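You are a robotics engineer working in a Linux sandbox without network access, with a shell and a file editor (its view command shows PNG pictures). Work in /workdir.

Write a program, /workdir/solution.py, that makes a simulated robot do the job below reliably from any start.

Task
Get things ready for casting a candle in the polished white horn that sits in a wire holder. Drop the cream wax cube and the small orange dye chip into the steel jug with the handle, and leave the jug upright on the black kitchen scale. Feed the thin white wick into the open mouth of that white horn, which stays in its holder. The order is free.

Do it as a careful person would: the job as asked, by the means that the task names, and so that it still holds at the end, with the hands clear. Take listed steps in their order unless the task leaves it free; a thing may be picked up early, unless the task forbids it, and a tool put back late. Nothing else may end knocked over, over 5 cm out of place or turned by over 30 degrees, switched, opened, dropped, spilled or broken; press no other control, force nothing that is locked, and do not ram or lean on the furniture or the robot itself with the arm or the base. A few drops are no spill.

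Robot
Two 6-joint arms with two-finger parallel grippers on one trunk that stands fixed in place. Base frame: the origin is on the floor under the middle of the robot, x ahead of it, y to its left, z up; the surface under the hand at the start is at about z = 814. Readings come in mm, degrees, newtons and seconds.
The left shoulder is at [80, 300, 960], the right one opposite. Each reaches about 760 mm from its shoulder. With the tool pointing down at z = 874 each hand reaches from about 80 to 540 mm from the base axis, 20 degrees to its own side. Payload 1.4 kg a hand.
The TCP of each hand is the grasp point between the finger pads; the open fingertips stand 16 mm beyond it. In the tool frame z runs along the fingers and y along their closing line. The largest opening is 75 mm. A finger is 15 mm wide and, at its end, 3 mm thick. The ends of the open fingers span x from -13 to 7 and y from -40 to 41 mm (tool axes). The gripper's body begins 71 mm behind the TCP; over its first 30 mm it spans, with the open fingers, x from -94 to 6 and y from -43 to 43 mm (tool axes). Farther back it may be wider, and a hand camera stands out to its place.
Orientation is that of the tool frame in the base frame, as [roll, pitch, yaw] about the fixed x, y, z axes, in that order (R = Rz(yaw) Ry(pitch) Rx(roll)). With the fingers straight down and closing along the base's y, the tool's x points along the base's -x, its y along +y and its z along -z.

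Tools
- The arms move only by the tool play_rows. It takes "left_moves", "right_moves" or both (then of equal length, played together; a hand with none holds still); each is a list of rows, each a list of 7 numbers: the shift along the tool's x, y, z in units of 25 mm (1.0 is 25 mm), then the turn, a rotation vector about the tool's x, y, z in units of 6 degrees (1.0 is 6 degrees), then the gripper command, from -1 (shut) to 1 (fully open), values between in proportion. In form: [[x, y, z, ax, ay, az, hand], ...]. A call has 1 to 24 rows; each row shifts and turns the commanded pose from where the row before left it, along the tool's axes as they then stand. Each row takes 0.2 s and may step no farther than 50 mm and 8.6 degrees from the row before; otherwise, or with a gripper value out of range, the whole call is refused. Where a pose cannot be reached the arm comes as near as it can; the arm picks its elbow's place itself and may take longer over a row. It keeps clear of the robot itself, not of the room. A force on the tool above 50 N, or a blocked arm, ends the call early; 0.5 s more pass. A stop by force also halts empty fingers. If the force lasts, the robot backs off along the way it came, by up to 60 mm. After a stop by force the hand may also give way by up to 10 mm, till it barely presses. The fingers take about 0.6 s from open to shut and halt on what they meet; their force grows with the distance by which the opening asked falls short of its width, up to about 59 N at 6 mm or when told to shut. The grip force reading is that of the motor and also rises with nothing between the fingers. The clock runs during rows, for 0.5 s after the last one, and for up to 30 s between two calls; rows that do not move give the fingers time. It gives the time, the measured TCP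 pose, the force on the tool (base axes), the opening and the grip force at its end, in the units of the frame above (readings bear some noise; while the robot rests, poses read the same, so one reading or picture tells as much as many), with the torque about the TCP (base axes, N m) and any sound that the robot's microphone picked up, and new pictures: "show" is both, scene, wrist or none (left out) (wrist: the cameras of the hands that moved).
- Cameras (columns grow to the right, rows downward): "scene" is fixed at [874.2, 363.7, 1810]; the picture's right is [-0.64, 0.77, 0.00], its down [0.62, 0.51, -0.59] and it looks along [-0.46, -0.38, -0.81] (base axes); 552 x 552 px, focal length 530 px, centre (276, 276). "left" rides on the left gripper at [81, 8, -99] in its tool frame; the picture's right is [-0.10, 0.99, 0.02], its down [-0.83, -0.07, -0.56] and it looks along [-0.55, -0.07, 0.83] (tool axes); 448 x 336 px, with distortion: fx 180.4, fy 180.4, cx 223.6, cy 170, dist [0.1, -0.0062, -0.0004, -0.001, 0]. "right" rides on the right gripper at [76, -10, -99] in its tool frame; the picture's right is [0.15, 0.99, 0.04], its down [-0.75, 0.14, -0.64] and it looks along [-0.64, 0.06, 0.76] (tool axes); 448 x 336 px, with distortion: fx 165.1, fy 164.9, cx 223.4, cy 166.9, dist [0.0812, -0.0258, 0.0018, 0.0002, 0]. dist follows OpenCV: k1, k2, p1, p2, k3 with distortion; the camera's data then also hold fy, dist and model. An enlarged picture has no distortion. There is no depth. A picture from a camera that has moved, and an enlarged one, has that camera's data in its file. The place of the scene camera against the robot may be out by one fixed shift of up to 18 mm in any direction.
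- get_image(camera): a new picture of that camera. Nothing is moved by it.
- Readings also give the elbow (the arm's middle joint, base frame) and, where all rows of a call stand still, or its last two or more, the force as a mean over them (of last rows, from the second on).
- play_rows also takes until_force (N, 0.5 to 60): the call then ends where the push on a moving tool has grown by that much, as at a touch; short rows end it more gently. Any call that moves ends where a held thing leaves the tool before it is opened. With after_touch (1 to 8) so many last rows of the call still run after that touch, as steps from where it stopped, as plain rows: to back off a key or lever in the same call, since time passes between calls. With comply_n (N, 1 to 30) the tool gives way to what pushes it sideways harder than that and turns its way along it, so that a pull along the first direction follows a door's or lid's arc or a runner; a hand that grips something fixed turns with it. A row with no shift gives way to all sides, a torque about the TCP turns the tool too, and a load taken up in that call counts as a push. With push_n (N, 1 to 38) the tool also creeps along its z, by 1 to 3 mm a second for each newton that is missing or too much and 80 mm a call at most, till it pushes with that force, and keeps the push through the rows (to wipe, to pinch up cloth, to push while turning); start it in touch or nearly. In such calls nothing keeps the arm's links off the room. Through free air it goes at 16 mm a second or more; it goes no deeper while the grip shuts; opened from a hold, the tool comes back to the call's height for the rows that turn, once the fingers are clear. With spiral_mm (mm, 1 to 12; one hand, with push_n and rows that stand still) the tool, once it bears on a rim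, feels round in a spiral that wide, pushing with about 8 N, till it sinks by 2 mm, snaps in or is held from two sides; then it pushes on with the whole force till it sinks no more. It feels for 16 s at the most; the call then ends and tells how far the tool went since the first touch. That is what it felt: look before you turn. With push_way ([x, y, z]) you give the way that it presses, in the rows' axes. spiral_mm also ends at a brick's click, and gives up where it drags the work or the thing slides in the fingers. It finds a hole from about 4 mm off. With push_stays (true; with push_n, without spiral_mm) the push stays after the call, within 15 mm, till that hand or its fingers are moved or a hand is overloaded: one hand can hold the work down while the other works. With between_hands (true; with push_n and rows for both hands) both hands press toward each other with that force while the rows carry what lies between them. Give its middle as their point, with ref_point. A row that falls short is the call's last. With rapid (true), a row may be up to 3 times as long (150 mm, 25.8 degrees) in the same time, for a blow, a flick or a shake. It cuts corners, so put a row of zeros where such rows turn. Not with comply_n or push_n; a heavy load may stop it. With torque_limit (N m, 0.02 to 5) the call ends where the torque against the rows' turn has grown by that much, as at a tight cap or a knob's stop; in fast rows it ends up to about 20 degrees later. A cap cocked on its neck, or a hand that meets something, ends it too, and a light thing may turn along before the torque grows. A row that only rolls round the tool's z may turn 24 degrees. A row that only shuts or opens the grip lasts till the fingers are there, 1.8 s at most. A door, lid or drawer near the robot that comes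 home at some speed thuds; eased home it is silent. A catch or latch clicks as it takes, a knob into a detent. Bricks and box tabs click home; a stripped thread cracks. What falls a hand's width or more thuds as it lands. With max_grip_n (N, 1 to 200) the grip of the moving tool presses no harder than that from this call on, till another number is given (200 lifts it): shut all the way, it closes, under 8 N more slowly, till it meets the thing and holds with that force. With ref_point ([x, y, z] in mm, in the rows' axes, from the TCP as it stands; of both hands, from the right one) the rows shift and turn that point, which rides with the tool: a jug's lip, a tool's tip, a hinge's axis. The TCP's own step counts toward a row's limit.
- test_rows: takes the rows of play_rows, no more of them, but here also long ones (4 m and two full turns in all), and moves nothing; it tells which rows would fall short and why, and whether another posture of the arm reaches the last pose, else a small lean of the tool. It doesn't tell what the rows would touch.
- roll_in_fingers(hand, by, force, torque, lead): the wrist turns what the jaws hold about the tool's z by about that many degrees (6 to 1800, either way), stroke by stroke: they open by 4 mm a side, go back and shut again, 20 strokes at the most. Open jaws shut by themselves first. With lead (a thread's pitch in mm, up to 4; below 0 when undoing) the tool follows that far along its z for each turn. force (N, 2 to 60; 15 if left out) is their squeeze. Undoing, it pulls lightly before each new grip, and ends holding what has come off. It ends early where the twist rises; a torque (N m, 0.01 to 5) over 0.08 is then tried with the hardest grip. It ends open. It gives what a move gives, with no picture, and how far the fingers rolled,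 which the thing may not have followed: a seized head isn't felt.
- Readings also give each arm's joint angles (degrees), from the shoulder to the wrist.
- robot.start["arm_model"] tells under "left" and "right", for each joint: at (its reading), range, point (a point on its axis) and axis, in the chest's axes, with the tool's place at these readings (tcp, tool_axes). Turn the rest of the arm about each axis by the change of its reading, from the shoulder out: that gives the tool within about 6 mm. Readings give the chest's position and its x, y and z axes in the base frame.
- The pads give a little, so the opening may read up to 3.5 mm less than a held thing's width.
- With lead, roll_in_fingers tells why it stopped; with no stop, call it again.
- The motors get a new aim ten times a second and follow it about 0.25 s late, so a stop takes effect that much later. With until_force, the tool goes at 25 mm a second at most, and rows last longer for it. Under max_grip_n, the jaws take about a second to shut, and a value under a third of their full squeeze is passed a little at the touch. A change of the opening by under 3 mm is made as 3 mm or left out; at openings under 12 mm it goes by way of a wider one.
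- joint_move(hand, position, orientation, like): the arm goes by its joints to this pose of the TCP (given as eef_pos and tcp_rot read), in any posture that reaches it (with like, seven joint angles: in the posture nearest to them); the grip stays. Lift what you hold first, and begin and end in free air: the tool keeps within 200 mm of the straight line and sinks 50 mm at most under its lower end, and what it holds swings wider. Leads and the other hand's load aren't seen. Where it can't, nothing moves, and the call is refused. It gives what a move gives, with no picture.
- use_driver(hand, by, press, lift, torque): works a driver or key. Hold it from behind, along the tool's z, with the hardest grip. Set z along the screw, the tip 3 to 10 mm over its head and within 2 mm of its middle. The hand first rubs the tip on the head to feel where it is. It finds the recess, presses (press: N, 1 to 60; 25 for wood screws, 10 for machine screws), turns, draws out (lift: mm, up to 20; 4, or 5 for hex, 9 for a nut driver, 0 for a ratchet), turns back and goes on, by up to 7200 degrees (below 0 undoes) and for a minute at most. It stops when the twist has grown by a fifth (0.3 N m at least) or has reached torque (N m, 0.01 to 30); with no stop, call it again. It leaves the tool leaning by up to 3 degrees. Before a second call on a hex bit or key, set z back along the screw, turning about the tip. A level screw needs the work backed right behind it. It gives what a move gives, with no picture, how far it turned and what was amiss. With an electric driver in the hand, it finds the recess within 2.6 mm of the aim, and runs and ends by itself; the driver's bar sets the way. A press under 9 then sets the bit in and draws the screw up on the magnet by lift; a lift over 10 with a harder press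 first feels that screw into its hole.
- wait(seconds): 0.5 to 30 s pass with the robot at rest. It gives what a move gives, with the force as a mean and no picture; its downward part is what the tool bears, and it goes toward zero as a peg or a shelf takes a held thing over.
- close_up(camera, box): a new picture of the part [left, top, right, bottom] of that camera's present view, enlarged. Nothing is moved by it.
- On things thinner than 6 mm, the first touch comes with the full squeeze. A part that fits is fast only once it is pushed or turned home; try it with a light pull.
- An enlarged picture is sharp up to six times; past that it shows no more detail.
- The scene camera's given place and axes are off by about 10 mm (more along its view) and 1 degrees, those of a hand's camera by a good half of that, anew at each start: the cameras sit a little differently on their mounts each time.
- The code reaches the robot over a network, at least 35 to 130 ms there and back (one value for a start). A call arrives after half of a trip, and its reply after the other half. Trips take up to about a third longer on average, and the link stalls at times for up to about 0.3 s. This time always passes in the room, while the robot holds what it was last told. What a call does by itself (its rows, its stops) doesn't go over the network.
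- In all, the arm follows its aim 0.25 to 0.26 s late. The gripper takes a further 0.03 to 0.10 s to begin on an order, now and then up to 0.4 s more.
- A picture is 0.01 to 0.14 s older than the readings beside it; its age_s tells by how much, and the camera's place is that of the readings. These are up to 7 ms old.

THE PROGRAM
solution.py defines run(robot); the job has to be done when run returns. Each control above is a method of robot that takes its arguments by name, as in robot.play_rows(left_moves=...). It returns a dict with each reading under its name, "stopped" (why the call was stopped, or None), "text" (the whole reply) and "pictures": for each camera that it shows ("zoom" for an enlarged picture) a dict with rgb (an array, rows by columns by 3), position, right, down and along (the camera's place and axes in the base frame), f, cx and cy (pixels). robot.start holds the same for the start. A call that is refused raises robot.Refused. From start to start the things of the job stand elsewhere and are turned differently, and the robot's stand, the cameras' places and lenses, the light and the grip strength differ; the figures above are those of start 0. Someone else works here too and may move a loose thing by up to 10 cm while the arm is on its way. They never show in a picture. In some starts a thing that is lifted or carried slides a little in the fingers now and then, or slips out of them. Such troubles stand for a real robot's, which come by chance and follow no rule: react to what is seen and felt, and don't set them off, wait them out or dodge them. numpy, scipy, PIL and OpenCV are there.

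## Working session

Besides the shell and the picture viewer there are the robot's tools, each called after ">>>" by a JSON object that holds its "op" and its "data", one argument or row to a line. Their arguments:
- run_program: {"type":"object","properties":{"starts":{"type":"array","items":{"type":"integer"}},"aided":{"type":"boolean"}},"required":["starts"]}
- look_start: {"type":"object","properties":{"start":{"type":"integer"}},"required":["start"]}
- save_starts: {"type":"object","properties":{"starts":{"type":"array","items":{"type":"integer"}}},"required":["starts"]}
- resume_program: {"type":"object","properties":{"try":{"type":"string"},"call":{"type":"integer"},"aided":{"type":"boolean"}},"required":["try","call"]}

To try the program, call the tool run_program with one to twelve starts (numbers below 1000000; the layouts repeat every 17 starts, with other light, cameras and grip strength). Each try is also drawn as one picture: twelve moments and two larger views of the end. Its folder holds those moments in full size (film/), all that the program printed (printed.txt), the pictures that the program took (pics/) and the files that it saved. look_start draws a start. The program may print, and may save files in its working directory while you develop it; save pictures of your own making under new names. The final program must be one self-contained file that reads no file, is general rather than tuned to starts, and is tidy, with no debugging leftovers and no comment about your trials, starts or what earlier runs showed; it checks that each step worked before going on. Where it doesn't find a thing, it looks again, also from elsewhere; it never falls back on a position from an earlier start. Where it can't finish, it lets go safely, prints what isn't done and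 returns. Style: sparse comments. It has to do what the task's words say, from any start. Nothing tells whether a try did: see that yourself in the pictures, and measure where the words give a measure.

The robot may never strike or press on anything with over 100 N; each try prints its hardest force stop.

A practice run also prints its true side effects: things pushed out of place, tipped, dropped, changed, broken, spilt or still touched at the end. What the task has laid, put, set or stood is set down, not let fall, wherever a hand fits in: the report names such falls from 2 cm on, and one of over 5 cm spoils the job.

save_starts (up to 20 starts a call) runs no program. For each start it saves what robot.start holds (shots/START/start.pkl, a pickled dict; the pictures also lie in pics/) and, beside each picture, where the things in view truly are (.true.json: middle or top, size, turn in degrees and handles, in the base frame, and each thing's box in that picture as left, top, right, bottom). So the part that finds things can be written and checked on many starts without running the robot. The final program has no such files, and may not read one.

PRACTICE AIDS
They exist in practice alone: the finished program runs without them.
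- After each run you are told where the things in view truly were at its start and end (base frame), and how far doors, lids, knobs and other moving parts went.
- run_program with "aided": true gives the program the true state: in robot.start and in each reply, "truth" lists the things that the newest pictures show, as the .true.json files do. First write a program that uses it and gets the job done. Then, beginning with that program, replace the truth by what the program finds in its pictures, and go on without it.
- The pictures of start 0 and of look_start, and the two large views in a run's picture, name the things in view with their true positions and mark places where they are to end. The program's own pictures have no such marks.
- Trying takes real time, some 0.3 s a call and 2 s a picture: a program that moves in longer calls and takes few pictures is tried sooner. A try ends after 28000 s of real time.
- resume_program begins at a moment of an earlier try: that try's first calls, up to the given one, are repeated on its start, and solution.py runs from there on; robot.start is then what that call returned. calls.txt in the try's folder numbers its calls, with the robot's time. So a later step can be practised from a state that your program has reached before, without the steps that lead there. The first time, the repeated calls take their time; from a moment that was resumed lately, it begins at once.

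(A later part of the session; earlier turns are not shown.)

View /workdir/dev/v.png

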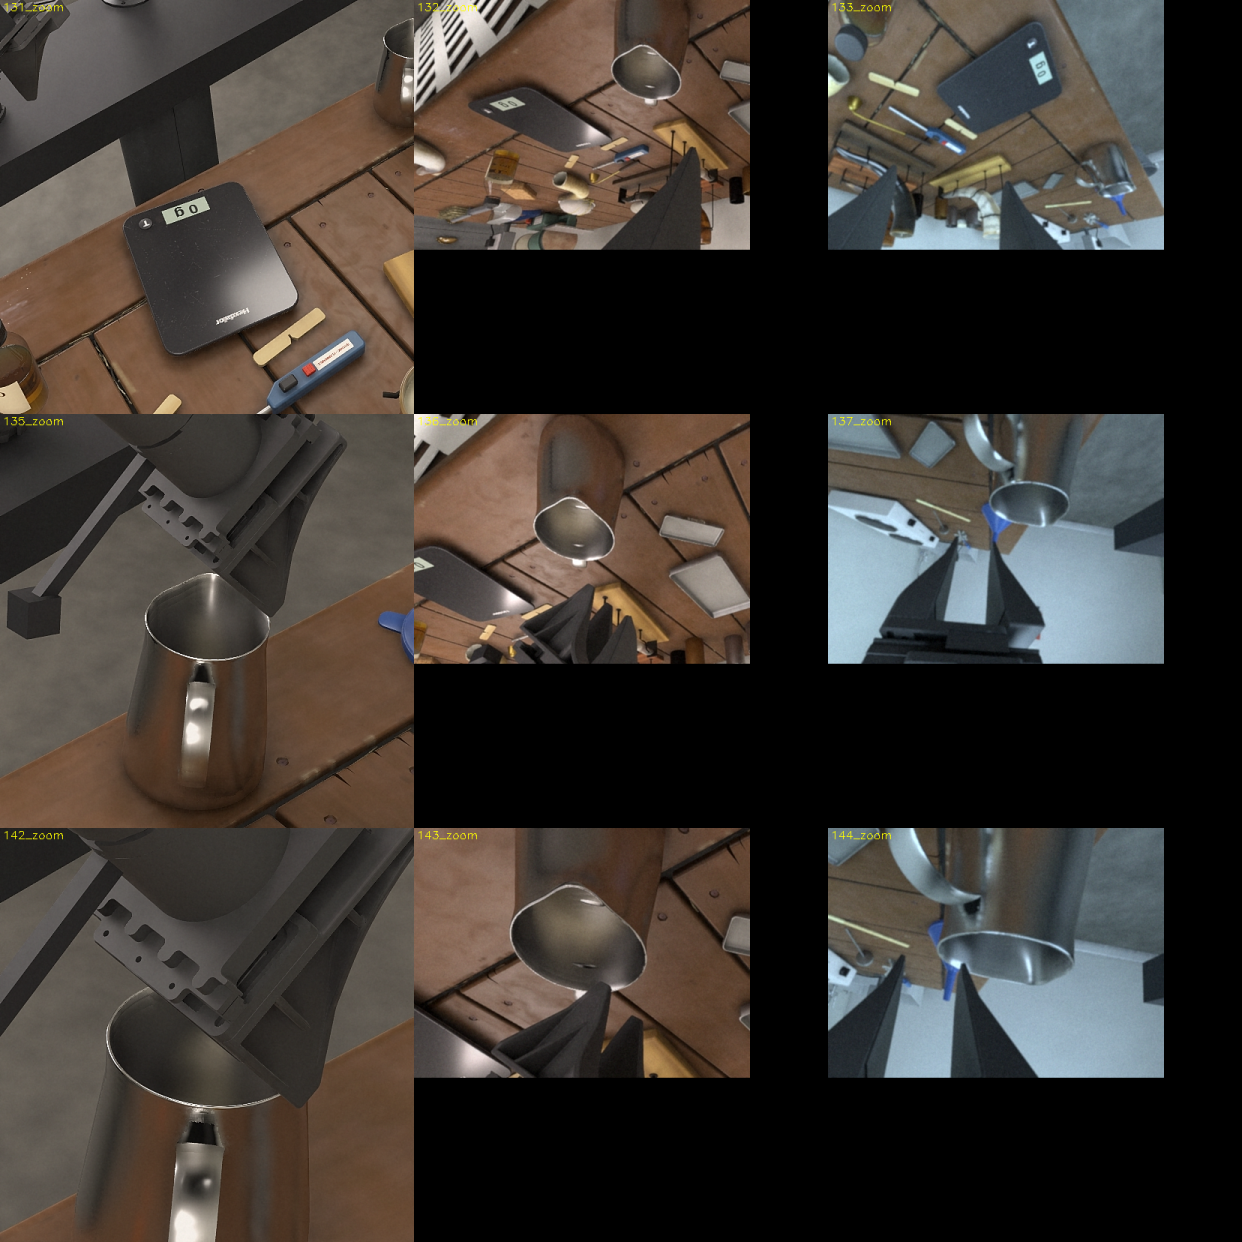

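```bash
cd /workdir && ls && wc -l solution.py src/*.py && cmp solution.py /tmp/solution_024.py && echo same && python dev/endcheck.py '025_*'
```

```text
dev
pics
runs
shots
solution.py
src
start0
  1973 solution.py
   142 src/a_kin.py
   175 src/b_view.py
   303 src/c_calib.py
   415 src/d_find.py
   133 src/e_room.py
   170 src/f_rig.py
   266 src/g_plan.py
   369 src/h_job.py
  3946 total
same
74996 no truth
107996 none
```

```bash
cd /workdir && cat src/g_plan.py
```

```text
# ---------------------------------------------------------------- choosing grips and ways

def finger_balls():
    balls = []
    for z in (14, 7, 0, -8, -17, -28, -40, -54):
        thick, back = (np.interp(-z, -FINGER[:, 0], FINGER[:, k]) for k in (1, 2))
        r = max(thick / 2, 2.0)
        balls += [(x, s * r, z, r) for s in (1, -1) for x in np.linspace(back + r, FINGER_FACE - r, 3 + (z < 1))]
    return np.array(balls)


FINGER_BALLS = finger_balls()
BODY_BALLS = np.vstack([lattice([-76, -44, -12], [-40, -14, 14, 40], [-83], [20]),
                        [[-44, 0, -122, 38], [20, 0, -118, 12], [50, 0, -116, 12]]])
DRAWN_UP = np.array([0.0, 0.0, 68.0, 82.0, 0.0, 0.0])
WICK_GRIP, RIM_GRIP, JUG_TAPER = np.array([0.0, 0.0, 4.0]), np.array([0.0, 0.0, 6.0]), 4.5
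RELAY_COST, CARRY_ROOM, PARKED = 10.0, 26.0, (10, 24, 300, -30)


def perch(hand, swing, tilt, out, yaw):
    """The highest pose at a place over the table; angles count toward the hand's own side."""
    place = (arm_root(hand) + out * level(SIDE[hand] * swing)) * [1, 1, 0]
    poses = (frame(tool_axes(SIDE[hand] * yaw, tilt), place + z * UP) for z in range(1250, 900, -5))
    return next(q for q in (solve_arm(hand, T) for T in poses) if q is not None)


def placed(R, point, at):
    """The pose with axes R that brings a point of the tool to a place."""
    return frame(R, at - R @ point)


def rim_pinch(yaw, tilt, side, radius):
    """The pose, from the middle of a jug's rim, that has its wall between the fingers."""
    return placed(tool_axes(yaw, tilt, side * JUG_TAPER), RIM_GRIP, radius * level(yaw + 90 * side) - 12 * UP)


def carried(balls, T):
    return np.c_[apply(T, balls[:, :3]), balls[:, 3]]


def strain(path):
    slack = np.minimum(np.array(path) - JOINT_LOW, JOINT_HIGH - np.array(path)).min(0)
    return 0.3 * np.maximum([8, 8, 20, 6, 15, 10] - slack, 0).sum()


def crowding(room, want):
    return 30 * (max(want - room, 0) / want) ** 2 + 4 * max(4 - room, 0)


class Planner:
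    def __init__(self, rig, room):
        self.rig, self.room, self.cal = rig, room, rig.cal
        self.parked = {hand: perch(hand, *PARKED) for hand in HANDS}

    def balls(self, hand, path, opening, load=None):
        """Balls that fill an arm along a path: first those that may come down to the table, then the rest."""
        low = FINGER_BALLS + np.outer(np.sign(FINGER_BALLS[:, 1]), [0, opening / 2, 0, 0])
        low = low if load is None else np.vstack([load, low])
        on_tool = np.vstack([low, BODY_BALLS, np.r_[self.cal.mount[hand][:3, 3] + [7, 0, -9], 22]])
        out = []
        for q in path:
            chain, T = arm_chain(hand, q + self.cal.offsets(hand, q))
            links = between(chain, np.arange(4), np.r_[0.6, 0.8, np.linspace(1, 2, 8), 2.5, 3])
            out.append(np.vstack([carried(on_tool, T), np.c_[links, np.full(len(links), 38.0)]]))
        return np.array(out) + np.r_[self.cal.root_shift(hand), 0], len(low)

    def clearance(self, hand, path, opening, other_joints, without=(), load=None):
        balls, low = self.balls(hand, path, opening, load)
        room = self.room.distance(balls[..., :3], without)
        over_table = balls[..., 2] - self.room.top.z + 30 * (np.arange(balls.shape[1]) < low)
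        other = self.balls(OTHER[hand], [other_joints], WIDEST)[0][0, ::3]
        apart = (norm(balls[:, ::2, None, :3] - other[:, :3]) - other[:, 3] - balls[:, ::2, 3:]).min((1, 2))
        return np.minimum((np.minimum(room, over_table) - balls[..., 3]).min(1), apart - 15)

    def cheapest(self, options, without=(), want=24.0):
        """The option whose poses are best reached with most room around the arm."""
        reachable, best = [], None
        for option in options:
            option.path = []
            for T in option.poses:
                option.path.append(self.cal.joints(option.hand, T, 2.0))
                if option.path[-1] is None:
                    break
            else:
                option.cost += strain(option.path)
                reachable.append(option)
        for option in sorted(reachable, key=lambda o: o.cost):
            if best and option.cost >= best.cost:
                break
            option.room = self.clearance(option.hand, option.path, option.opening, self.parked[OTHER[option.hand]],
                                         without, getattr(option, "load", None)).min()
            option.cost += crowding(option.room, want)
            if option.room > -2 and (not best or option.cost < best.cost):
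                best = option
        return best

    def route(self, hand, goal, opening, load=None):
        """Waypoints through free air, raised or drawn in as far as needed."""
        def detours(q):
            drawn = np.r_[q[0], DRAWN_UP[1:]]
            return [q, q - [0, 7, 0, 0, 0, 0], q - [0, 18, 0, 0, 0, 0], (q + drawn) / 2, drawn]

        start, best = self.rig.arms[hand].goal, (np.inf, None)
        ways = [evenly(hand, [start, a, b, goal], 18.0) for a in detours(start) for b in detours(goal)]
        for way in sorted(ways, key=len):
            if len(way) >= best[0]:
                break
            room = self.clearance(hand, way, opening, self.rig.arms[OTHER[hand]].goal, (), load)
            cost = len(way) + (np.maximum(40 - room, 0) ** 2 / 80 + 4 * np.maximum(12 - room, 0)).sum()
            if load is not None:
                over = self.room.top.depth([self.cal.tool(hand, q)[:3, 3] for q in way])
                cost += np.clip(1 - over / 110, 0, 1.5).sum() * 4
            best = min(best, (cost, way), key=lambda pair: pair[0])
        return best[1][1:]

    def drop(self, hand, jug, point, opening):
        options, toward = [], heading(jug.at - arm_root(hand))
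        for off, tilt, depth in lattice(span(45, 15), np.arange(10, 80, 6), [6, -6, -16]):
            T = placed(tool_axes(toward + off, tilt), point, jug.at - depth * UP)
            options.append(Thing(hand=hand, poses=[T, shifted(T, 25 * UP), shifted(T, 60 * UP)], opening=opening,
                                 cost=0.03 * abs(off) + 0.12 * abs(tilt - 22) + 0.6 * (6 - depth)))
        return self.cheapest(options, want=11.0)

    def bit_grip(self, name):
        bit, options = self.room.things[name], []
        for hand in HANDS:
            drop = self.drop(hand, self.room.things["jug"], np.array([0, 0, 8.0]), bit.size[1] + 10)
            toward, height = heading(bit.at - arm_root(hand)), bit.size[2]
            for face, skew, tilt, lean in lattice(range(4), [0, -14, 14], np.arange(0, 46, 7.5), [0, -14, 14]):
                yaw, width = bit.yaw + 90 * face + skew, bit.size[int(face + 1) % 2]
                if not drop or abs(wrap(yaw - toward)) > 105:
                    continue
                for gap in (12, 6):
                    opening = width * (1 + abs(skew) / 70) + 2 * gap
                    T = placed(tool_axes(yaw, tilt, lean), [tilt / 12 - height / 12, 0, 16 - 0.45 * height], bit.at)
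                    tips = apply(T, lattice([-7, 7], [-opening / 2, opening / 2], [FINGER_TIP]))
                    T[2, 3] += bit.at[2] - height / 3 - 1 - tips[:, 2].min()
                    cost = (drop.cost + 0.03 * abs(wrap(yaw - toward)) + 0.12 * abs(tilt - 10) + 0.4 * abs(skew)
                            + 9 * abs(lean) / height + 12 - gap)
                    options.append(Thing(hand=hand, poses=[shifted(T, z * UP) for z in (0, height + 14, 65, 95)],
                                         opening=opening, width=width, cost=cost))
        return self.cheapest(options, (name,))

    def feed(self, hand, grip, end):
        """Poses that lead the lower end of a held wick into the horn, deepest first."""
        mouth, options = self.room.things["horn"].at, []
        toward, length = heading(mouth - arm_root(hand)), norm(end - grip)
        for off, tilt in lattice(span(40, 10), np.arange(30, 112, 4)):
            R = tool_axes(toward + off, tilt)
            way = R @ unit(end - grip)
            slant = np.degrees(np.arccos(np.clip(-way[2], -1, 1)))
            for above in (21, 28, 36) if slant < 42 else ():
                sunk = min(length + above / way[2], 30 / max(norm(way[:2]), 0.01))
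                entry = mouth - 0.55 * sunk * way * [1, 1, 0]
                places = [entry + sunk * way, mouth - 12 * UP, mouth + 14 * UP, mouth + 36 * UP]
                wish = unit(level(toward) * 0.2 - UP)
                cost = 0.04 * abs(off) + 25 * norm(way - wish) + 0.25 * max(62 - sunk, 0)
                if sunk > 18:
                    options.append(Thing(hand=hand, poses=[placed(R, end, p) for p in places], opening=16, cost=cost))
        return self.cheapest(options, ("wick",), 11.0)

    def wick_grip(self):
        wick, options, feeds = self.room.things["wick"], [], {}
        at = wick.tip + 17 * unit(wick.at - wick.tip)
        for hand in HANDS:
            toward = heading(at - arm_root(hand))
            for tilt, off, opening in lattice(np.arange(36, 72, 5.5), span(60, 10), [40, 26]):
                R = tool_axes(toward + off, tilt)
                T = placed(R, WICK_GRIP, at)
                if (hand, tilt) not in feeds:
                    feeds[hand, tilt] = self.feed(hand, WICK_GRIP, apply(inverse(T), wick.at))
                if feeds[hand, tilt]:
                    back = -level(toward + off)
                    ways = (0, 60 * UP, 22 * back + 20 * UP, 40 * back + 75 * UP)
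                    options.append(Thing(hand=hand, poses=[shifted(T, ways[k]) for k in (0, 2, 1, 3)], opening=opening,
                                         cost=feeds[hand, tilt].cost + 0.04 * abs(off) + 0.3 * (40 - opening)))
        return self.cheapest(options, ("wick",))

    def setting(self, hand, side, tilt, rim, radius):
        """The best pose to hold a jug by one side of its rim when that is at a place."""
        options, toward = [], heading(rim - arm_root(hand))
        for yaw in toward + span(40, 10):
            T = shifted(rim_pinch(yaw, tilt, side, radius), rim)
            options.append(Thing(hand=hand, poses=[T, shifted(T, 45 * UP)], opening=30, cost=0.03 * abs(yaw - toward)))
        return self.cheapest(options, ("jug",))

    def jug_grip(self, hand, spot):
        """A pinch on the rim from which the jug can be stood on a spot."""
        jug, options, settings = self.room.things["jug"], [], {}
        toward = heading(jug.at - arm_root(hand))
        for around, half, side, tilt in lattice(np.arange(34, 140, 8), [1, -1], [1, -1], np.arange(12, 70, 6)):
            yaw = half * around - 90 * side
            off = wrap(jug.yaw + yaw - toward)
            if abs(off) > 85:
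                continue
            if (side, tilt) not in settings:
                settings[side, tilt] = self.setting(hand, side, tilt, spot + JUG_HEIGHT * UP, jug.radius)
            if settings[side, tilt]:
                T = jug_frame(jug) @ rim_pinch(yaw, tilt, side, jug.radius)
                cost = (0.04 * abs(off) + np.interp(tilt, [12, 24, 36, 66], [2, 0, 2, 38])
                        + np.interp(around, [34, 80, 112, 138], [3, 0, 2, 10]))
                options.append(Thing(hand=hand, poses=[shifted(T, z * jug.axis) for z in (0, 40, 20, 70)],
                                     opening=30, cost=cost + settings[side, tilt].cost))
        return self.cheapest(options, want=11.0)

    def carry(self, hand, tool, start, spot):
        """A low way for the jug to over a spot; tool and start are the frames of the hand and the jug."""
        hold, facing, options = inverse(tool) @ start, heading(tool[:3, 1]) - 90, []
        load, way = carried(jug_balls(), hold), (spot - start[:3, 3]) * [1, 1, 0]
        t = np.linspace(0, 1, int(norm(way) / 25) + 3)
        for off, bow, lift in lattice(span(40, 20), span(120, 40), [42, 60, 90, 170]):
            swing = wrap(heading(spot - arm_root(hand)) + off - facing)
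            places = start[:3, 3] + np.outer(t, way) + np.outer(4 * t * (1 - t), bow * np.cross(UP, unit(way)))
            places[:, 2] = self.room.top.z + JUG_HEIGHT + lift
            poses = [frame(turn(2, heading(start[:, 0]) + swing * s), p) @ inverse(hold) for s, p in zip(t, places)]
            edge = np.maximum(90 - self.room.top.depth(places), 0).mean()
            options.append(Thing(hand=hand, poses=poses, opening=8, load=load,
                                 cost=0.03 * abs(off) + 0.04 * abs(bow) + 0.25 * (lift - 42) + 0.5 * edge))
        return self.cheapest(options, ("scale", "jug"), CARRY_ROOM)

    def relay_spots(self):
        """Free places on the way from the jug to the scale; those that both hands reach come first."""
        jug, pan = self.room.things["jug"].at, self.room.things["scale"].pan
        spots = Grid(WORK_LOW, WORK_HIGH, 20.0).points(self.room.top.z).reshape(-1, 3)
        foot = spots[:, None] + np.vstack([30 * level(np.arange(0.0, 360, 45)), [0, 0, 0]]) + 5 * UP
        free = (self.room.distance(foot, ("jug",)).min(1) > 35) & (self.room.top.depth(spots) > 70)
        spots = spots[free & (norm((spots - pan)[:, :2]) < norm((jug - pan)[:2]) - 60)]
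        reach = np.max([norm((spots - arm_root(hand))[:, :2]) for hand in HANDS], 0)
        ways = np.vstack([np.linspace(spots, np.r_[end[:2], self.room.top.z], 12)[:-2] for end in (jug, pan)])
        tight = np.maximum(100 - self.room.distance(ways + 110 * UP, ("scale", "jug")).min(0), 0)
        edge = np.maximum(105 - self.room.top.depth(spots), 0)
        cost = norm(spots - pan) + 0.7 * norm(spots - jug) + 2 * np.maximum(reach, 520) + 3 * tight + 6 * edge
        chosen = []
        for spot in spots[np.argsort(cost)]:
            if all(norm(spot - other) > 50 for other in chosen):
                chosen.append(spot)
        return chosen[:5]

    def jug_leg(self, spot):
        """The best grip with which the jug has a free way to a spot."""
        start, grips = jug_frame(self.room.things["jug"]), []
        for hand in HANDS:
            grip = self.jug_grip(hand, spot)
            way = grip and self.carry(hand, grip.poses[0], start, spot)
            if way:
                grip.spot, grip.last_yaw = spot, heading((way.poses[-1] @ inverse(grip.poses[0]) @ start)[:, 0])
                grip.cost += crowding(way.room, CARRY_ROOM)
                grips.append(grip)
        return min(grips, key=lambda grip: grip.cost, default=None)

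    def jug_move(self):
        """A grip that brings the jug to the scale or, if that is awkward, to a place on the way."""
        pan = self.room.things["scale"].pan
        best = self.jug_leg(pan)
        for spot in self.relay_spots():
            if best and best.cost < RELAY_COST + 11:
                break
            grip = self.jug_leg(spot)
            if grip:
                with self.room.jug_imagined(spot, grip.last_yaw):
                    onward = self.jug_leg(pan)
                grip.cost += RELAY_COST + (onward.cost if onward else 80)
                best = grip if not best or grip.cost < best.cost else best
        return best
```

```bash
cd /workdir && cat src/h_job.py
```

```text
# ---------------------------------------------------------------- the job

LOOKOUTS = ((10, 32, 300, -30), (-20, 20, 280, -5), (-55, 26, 340, -10))
OUTWARD = (-25, 28, 300, 30)
NEAR_PARTS = ([0, 0, 240, 180], [208, 0, 448, 180])
WATCHING = ((42, -30), (24, -5), (42, -5), (24, -50), (42, -50), (24, 20))
STEPS = {"wick": "wick into the horn", "wax cube": "wax cube into the jug",
         "dye chip": "dye chip into the jug", "jug": "jug onto the scale"}
HELD_WIDTH = {"wick": (0.4, 3.0), "wax cube": (15, 42), "dye chip": (6, 21), "jug": (0.4, 16)}
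SMALL, MOST_TRIES = ("wick", *BITS), 8


def middle_of(thing):
    return (thing.at + getattr(thing, "tip", thing.at)) / 2


class Job:
    def __init__(self, robot):
        self.rig, self.room = Rig(robot), Room()
        self.plan, self.things = Planner(self.rig, self.room), self.room.things
        self.troubles = (Trouble, robot.Refused)
        self.done, self.tries, self.doubts = set(), Counter(), Counter()
        self.held, self.sweeps = None, 0
        self.first_views, self.first_places = [], {}

    # -- looking

    def sweep(self):
        """Pictures of the whole workplace from several stances of each hand, other ones each time."""
        rig, views = self.rig, []
        change = np.array([-6, 3, 25, 12]) * (0, 1, -1)[self.sweeps % 3]
        self.sweeps += 1
        for stand in [*zip(LOOKOUTS, LOOKOUTS[::-1]), (OUTWARD, OUTWARD), (PARKED, PARKED)]:
            rig.follow({hand: [perch(hand, *(place + change))] for hand, place in zip(HANDS, stand)})
            views += [rig.picture(hand, box) for hand in HANDS for box in (None, *NEAR_PARTS * (stand[0] in LOOKOUTS))]
            views.append(rig.zoom("scene", np.array([520.0, -40.0, rig.cal.table + 45]), 400))
        return views + [rig.picture("scene")]

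    def first_look(self):
        rig, rise = self.rig, ((tool_axes(0, 4), 45 * UP), (tool_axes(0, 16), 125 * UP))
        lifts = {h: [solve_arm(h, frame(R, rig.tool(h)[:3, 3] + up)) for R, up in rise] for h in HANDS}
        rig.follow({h: [q for q in lifts[h] if q is not None] + [perch(h, *PARKED)] for h in HANDS})
        views = self.sweep()
        rig.cal.solve()
        self.room.top = TableTop(views, rig.cal.table)
        self.take_stock(views)
        self.first_views, self.first_places = views, {name: thing.at for name, thing in self.things.items()}

    def look_again(self):
        views = self.sweep()
        for view in views:
            if view.camera in HANDS and not view.enlarged:
                self.rig.cal.register(view)
        self.take_stock(views)

    def search(self, name, views, near=None):
        """Fits of a thing, the best first, without look-alikes that have been there from the start."""
        found = candidates(name, views, self.room.top, self.things.get("scale") if self.first_views else None, near)
        found = sorted(found, key=lambda thing: -thing.fit)[:4]
        if name in self.first_places and name in SMALL:
            found = [thing for thing in found if norm(thing.at - self.first_places[name]) < 25
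                     or refit(name, self.first_views, thing).fit < 0.6 * thing.fit]
        return found

    def take_stock(self, views):
        for name in set(self.things) - {"scale"}:
            del self.things[name]
        for name in ("jug", "horn", "scale", *SMALL):
            if name in self.done:
                continue
            for view in views:
                self.room.hide_tall_things(view, name, None)
            found = self.search(name, views)[:2]
            if found and found[0].fit < 1.25 * LEAST_FIT[name]:
                found = [refit(name, views + self.glance(name, middle_of(thing)), thing) for thing in found
                         if thing.fit > 0.5 * LEAST_FIT[name]]
            self.things[name] = best_of(found, LEAST_FIT[name])
            if not self.things[name]:
                del self.things[name]
        self.room.chart(views)

    def glance(self, name, point, radius=130):
        """Enlarged pictures of a place from the cameras that have it in sight."""
        views, around = [], point + lattice(*[span(0.3 * radius, 0.3 * radius)] * 3)
        for camera in ("scene", *HANDS):
            if self.room.hide_tall_things(self.rig.viewfinder(camera), name, point).sees(around).mean() > 0.2:
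                views.append(self.room.hide_tall_things(self.rig.zoom(camera, point, radius), name, point))
        return views

    def refind(self, name, views):
        """Brings a thing's place up to date; tells whether it was still where it had been."""
        old, least = self.things[name], LEAST_FIT[name]
        here = refit(name, views, old)
        here.fit *= 1.3 ** self.doubts[name]
        new = here if here.fit > 1.25 * least else best_of([here, *self.search(name, views, old.at)], least)
        if not new or (name in SMALL and norm(new.at - old.at) > 15):
            self.doubts[name] += 1
            raise Trouble(f"the {name} is no longer where it was")
        self.things[name] = new
        return norm((new.at - old.at)[:2]) < 8

    def confirm(self, name, vessel):
        """A thing that was let go inside a vessel is in it, unless it shows up beside it."""
        foot = np.r_[self.things[vessel].at[:2], self.room.top.z]
        views = self.glance(name, foot, 180)
        if best_of(self.search(name, views, foot), LEAST_FIT[name]):
            self.back_off()
            self.look_again()
        if name not in self.things:
            self.done.add(name)

    # -- getting about

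    def travel(self, hand, q, opening=None, load=None, late=False):
        """Goes to q through free air; the fingers take their opening first or, if late, near the end."""
        rig = self.rig
        if opening is not None and not late:
            rig.set_opening(hand, opening)
        if abs(q - rig.arms[hand].goal).max() > 0.05:
            way = self.plan.route(hand, q, opening or rig.opening(hand), load)
            rig.follow({hand: way}, 32.0 if load is None else 22.0)
        if late and abs(rig.opening(hand) - opening) > 4:
            rig.jaws(hand, opening)

    def park(self, hand, watch=None):
        """Takes a hand out of the way, so that its camera and the fixed one see the place to watch."""
        def sight(q):
            around = watch + lattice(*[span(50, 25)] * 3)
            return sum(self.rig.viewfinder(camera, **{hand: q}).sees(around).mean() for camera in (hand, "scene"))

        stands = [perch(hand, *PARKED)]
        if watch is not None:
            stands += [perch(hand, PARKED[0], tilt, PARKED[2], yaw) for tilt, yaw in WATCHING]
            stands.sort(key=lambda q: 0.002 * abs(q - self.rig.arms[hand].goal).max() - sight(q))
        self.travel(hand, stands[0], WIDEST, late=True)

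    def choose(self, name):
        if name not in self.things or {"wick": "horn", "jug": "scale"}.get(name, "jug") not in self.things:
            return None
        if name in BITS:
            return self.plan.bit_grip(name)
        return self.plan.wick_grip() if name == "wick" else self.plan.jug_move()

    def hover_over(self, name):
        """Brings a hand over a thing and looks till it is sure where that is; returns the grip."""
        steady = False
        for _ in range(6):
            grip = self.choose(name)
            if not grip:
                raise Trouble(f"no hand gets at the {name}")
            self.park(OTHER[grip.hand], middle_of(self.things[name]))
            self.travel(grip.hand, grip.path[-1], grip.opening)
            if steady:
                return grip
            steady = self.refind(name, self.glance(name, middle_of(self.things[name])))
        raise Trouble(f"the {name} does not stay in one place")

    def close_on(self, name, force):
        """Brings the fingers round a thing, with a last look from close by, and shuts them."""
        rig = self.rig
        for last_chance in (False, False, True):
            grip = self.hover_over(name)
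            thing = self.things[name]
            rig.line(grip.hand, grip.poses[1])
            rig.settle(grip.hand, tries=1)
            seen = refit(name, self.glance(name, middle_of(thing), 75), thing)
            if last_chance or (seen.fit > 0.9 * LEAST_FIT[name] and norm((seen.at - thing.at)[:2]) < 8):
                break
            rig.line(grip.hand, grip.poses[-1])
        rig.line(grip.hand, grip.poses[0], 9.0)
        if norm(rig.settle(grip.hand)) > 7:
            raise Trouble(f"the fingers met something by the {name}")
        grip.name, grip.thing, self.held = name, self.things.pop(name), grip
        rig.arms[grip.hand].trail.clear()
        grip.shut = rig.jaws(grip.hand, 0, max_grip_n=force)
        grip.tool = rig.tool(grip.hand)
        self.check_hold()
        return grip

    def check_hold(self):
        least, most = HELD_WIDTH[self.held.name]
        if not least < self.rig.opening(self.held.hand) < most:
            raise Trouble(f"the {self.held.name} is not held")

    def let_go(self, opening):
        self.check_hold()
        self.rig.jaws(self.held.hand, opening)
        self.held = None

    # -- the steps

    def drop_in(self, name):
        rig, grip = self.rig, self.close_on(name, 20)
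        hand, point = grip.hand, apply(inverse(grip.tool), grip.thing.at) * [1, 0, 1]
        rig.line(hand, grip.poses[-1])
        self.park(OTHER[hand], self.things["jug"].at)
        load, steady = np.array([[*point, 0.75 * grip.width]]), False
        for _ in range(6):
            self.check_hold()
            drop = self.plan.drop(hand, self.things["jug"], point, grip.width + 10)
            if not drop:
                raise Trouble("the jug is out of reach")
            self.travel(hand, drop.path[1 if steady else -1], load=load)
            if steady:
                break
            steady = self.refind("jug", self.glance("jug", self.things["jug"].at))
        else:
            raise Trouble("the jug does not stay in one place")
        rig.line(hand, drop.poses[0], 9.0)
        if norm(rig.settle(hand, point, 3.0, 1)[:2]) > 12:
            raise Trouble(f"the {name} met something at the jug")
        self.let_go(rig.opening(hand) + 11)
        rig.line(hand, drop.poses[-1])
        self.confirm(name, "jug")

    def feed_wick(self, name):
        rig, grip = self.rig, self.close_on(name, 25)
        hand, steady = grip.hand, False
        end, tip = apply(inverse(grip.tool), [grip.thing.at, grip.thing.tip]) * [1, 0, 1]
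        hang = Thing(grip=tip + 17 * unit(end - tip), end=end)
        rig.line(hand, grip.poses[2])
        self.park(OTHER[hand], self.things["horn"].at + 40 * UP)
        for _ in range(6):
            self.check_hold()
            feed = self.plan.feed(hand, hang.grip, hang.end)
            if not feed:
                raise Trouble("the wick cannot be led into the horn")
            self.travel(hand, feed.path[-1], load=wick_balls(hang.end, hang.grip))
            if steady:
                break
            views = self.glance("horn", self.things["horn"].at + 40 * UP, 100)
            hang = fit_held_wick(views, rig.tool(hand), hang.grip, hang.end)
            steady = self.refind("horn", views)
        else:
            raise Trouble("the horn does not stay in one place")
        for T in feed.poses[2::-1]:
            rig.line(hand, T, 8.0)
            if norm(rig.settle(hand, hang.end, 3.0, 1)) > 10:
                raise Trouble("the wick met something at the horn")
        self.let_go(16)
        rig.line(hand, feed.poses[1])
        self.confirm(name, "horn")

    def stand_jug(self, name):
        rig = self.rig
        for hand in HANDS:
            self.park(hand, self.things["scale"].at)
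        self.scale_stays()
        grip = self.close_on(name, 200)
        hand, jug = grip.hand, grip.thing
        hold = inverse(grip.tool) @ jug_frame(jug)
        height = self.first_places.setdefault(name, jug.at)[2] - self.room.top.z
        on_scale = np.array_equal(grip.spot, self.things["scale"].pan)
        for _ in range(3):
            spot = self.things["scale"].pan if on_scale else grip.spot
            self.carry_jug(hold, spot)
            jug.at, jug.yaw = spot + height * UP, heading((rig.goal(hand) @ hold)[:, 0])
            if not on_scale or self.scale_stays(strict=False):
                break
        foot = apply(hold, -height * UP)
        down = shifted(rig.goal(hand), spot - apply(rig.goal(hand), foot))
        rig.line(hand, shifted(down, 12 * UP), 8.0)
        rig.settle(hand, foot, 3.0, 2)
        rig.line(hand, down, 4.0)
        rig.line(hand, shifted(down, -4 * UP), 1.0, 0.0)
        self.let_go(grip.opening)
        rig.line(hand, shifted(down, 45 * UP), 9.0)
        self.things["jug"] = jug
        self.park(hand, jug.at)
        views = self.glance("jug", jug.at - 60 * UP, 190)
        self.refind("jug", views)
        self.refind("scale", [self.room.hide_tall_things(view, "scale", None) for view in views])

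    def scale_stays(self, strict=True):
        """Looks whether the scale is where it was; unless strict, a poor sight of it there will do."""
        old = self.things["scale"]
        views = self.glance("scale", old.at, 240)
        if strict:
            return self.refind("scale", views)
        new = best_of(self.search("scale", views, old.at), max(LEAST_FIT["scale"], refit("scale", views, old).fit))
        if new and norm(new.at - old.at) > 10:
            self.things["scale"] = new
        return self.things["scale"] is old

    def carry_jug(self, hold, spot):
        rig, hand = self.rig, self.held.hand
        way = self.plan.carry(hand, rig.goal(hand), rig.goal(hand) @ hold, spot)
        if not way:
            raise Trouble("there is no free way for the jug")
        rig.follow({hand: [rig.arms[hand].goal]}, weight=max(rig.arms[hand].weight, 0.6))
        rig.follow({hand: way.path[:1]}, 8.0, 1.0)
        for first in range(1, len(way.path), 7):
            rig.settle(hand, within=4.0, tries=2)
            self.check_hold()
            if abs(rig.opening(hand) - self.held.shut) > 0.85 and self.tries["jug"] < MOST_TRIES - 2:
                raise Trouble("the jug has slid in the fingers")
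            rig.follow({hand: way.path[first:first + 7]}, 16.0)
        rig.settle(hand, within=4.0, tries=2)
        self.check_hold()

    def undone(self):
        jug, scale = self.things.get("jug"), self.things.get("scale")
        weighed = jug and scale and norm((jug.at - scale.pan)[:2]) < 20
        return [name for name in STEPS if name not in self.done and not (name == "jug" and weighed)]

    # -- order and recovery

    def next_step(self):
        def costs(names):
            grips = {name: self.choose(name) for name in names}
            return {name: grip.cost + 8 * self.tries[name] for name, grip in grips.items() if grip}

        todo = [name for name in self.undone() if self.tries[name] < MOST_TRIES]
        now = costs(name for name in todo if name != "jug")
        if "jug" in todo and min(now.values(), default=99) > 10 and self.choose("jug"):
            with self.room.jug_imagined(self.things["scale"].pan, self.things["jug"].yaw):
                later = costs(now)
            now = {name: cost for name, cost in now.items() if cost < later.get(name, 99) + 5} or {"jug": 0}
        return min(now, key=lambda name: max(now[name], 6), default=None)

    def back_off(self):
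        """Puts back what is held, by the way that it came, and brings both hands clear."""
        rig, grip, self.held = self.rig, self.held, None
        if grip:
            arm = rig.arms[grip.hand]
            try:
                if arm.trail and rig.opening(grip.hand) > 0.4:
                    rig.follow({grip.hand: [arm.goal]}, weight=float(grip.name == "jug"))
                    rig.follow({grip.hand: arm.trail[::-1]}, 14.0)
                rig.follow({grip.hand: [arm.goal]}, weight=0.0)
            finally:
                rig.jaws(grip.hand, grip.opening)
        for hand in HANDS:
            above = shifted(rig.goal(hand), 50 * UP)
            if rig.cal.joints(hand, above) is not None:
                rig.line(hand, above)
            self.park(hand)

    def work(self):
        self.first_look()
        upset, vain_looks = False, 0
        for _ in range(len(STEPS) * MOST_TRIES):
            try:
                if upset:
                    self.back_off()
                    self.look_again()
                name = self.next_step()
                upset, vain_looks = not name, 0 if name else vain_looks + 1
                if not self.undone() or vain_looks > 2:
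                    return
                if name:
                    self.tries[name] += 1
                    {"wick": self.feed_wick, "jug": self.stand_jug}.get(name, self.drop_in)(name)
            except self.troubles as trouble:
                print(f"Looking again: {trouble}")
                upset = True


def run(robot):
    job = Job(robot)
    try:
        job.work()
        job.back_off()
    except job.troubles as trouble:
        print(f"Stopped: {trouble}")
    left = ", ".join(STEPS[name] for name in job.undone())
    print(f"Not done, or not confirmed: {left}." if left else "Done.")
```

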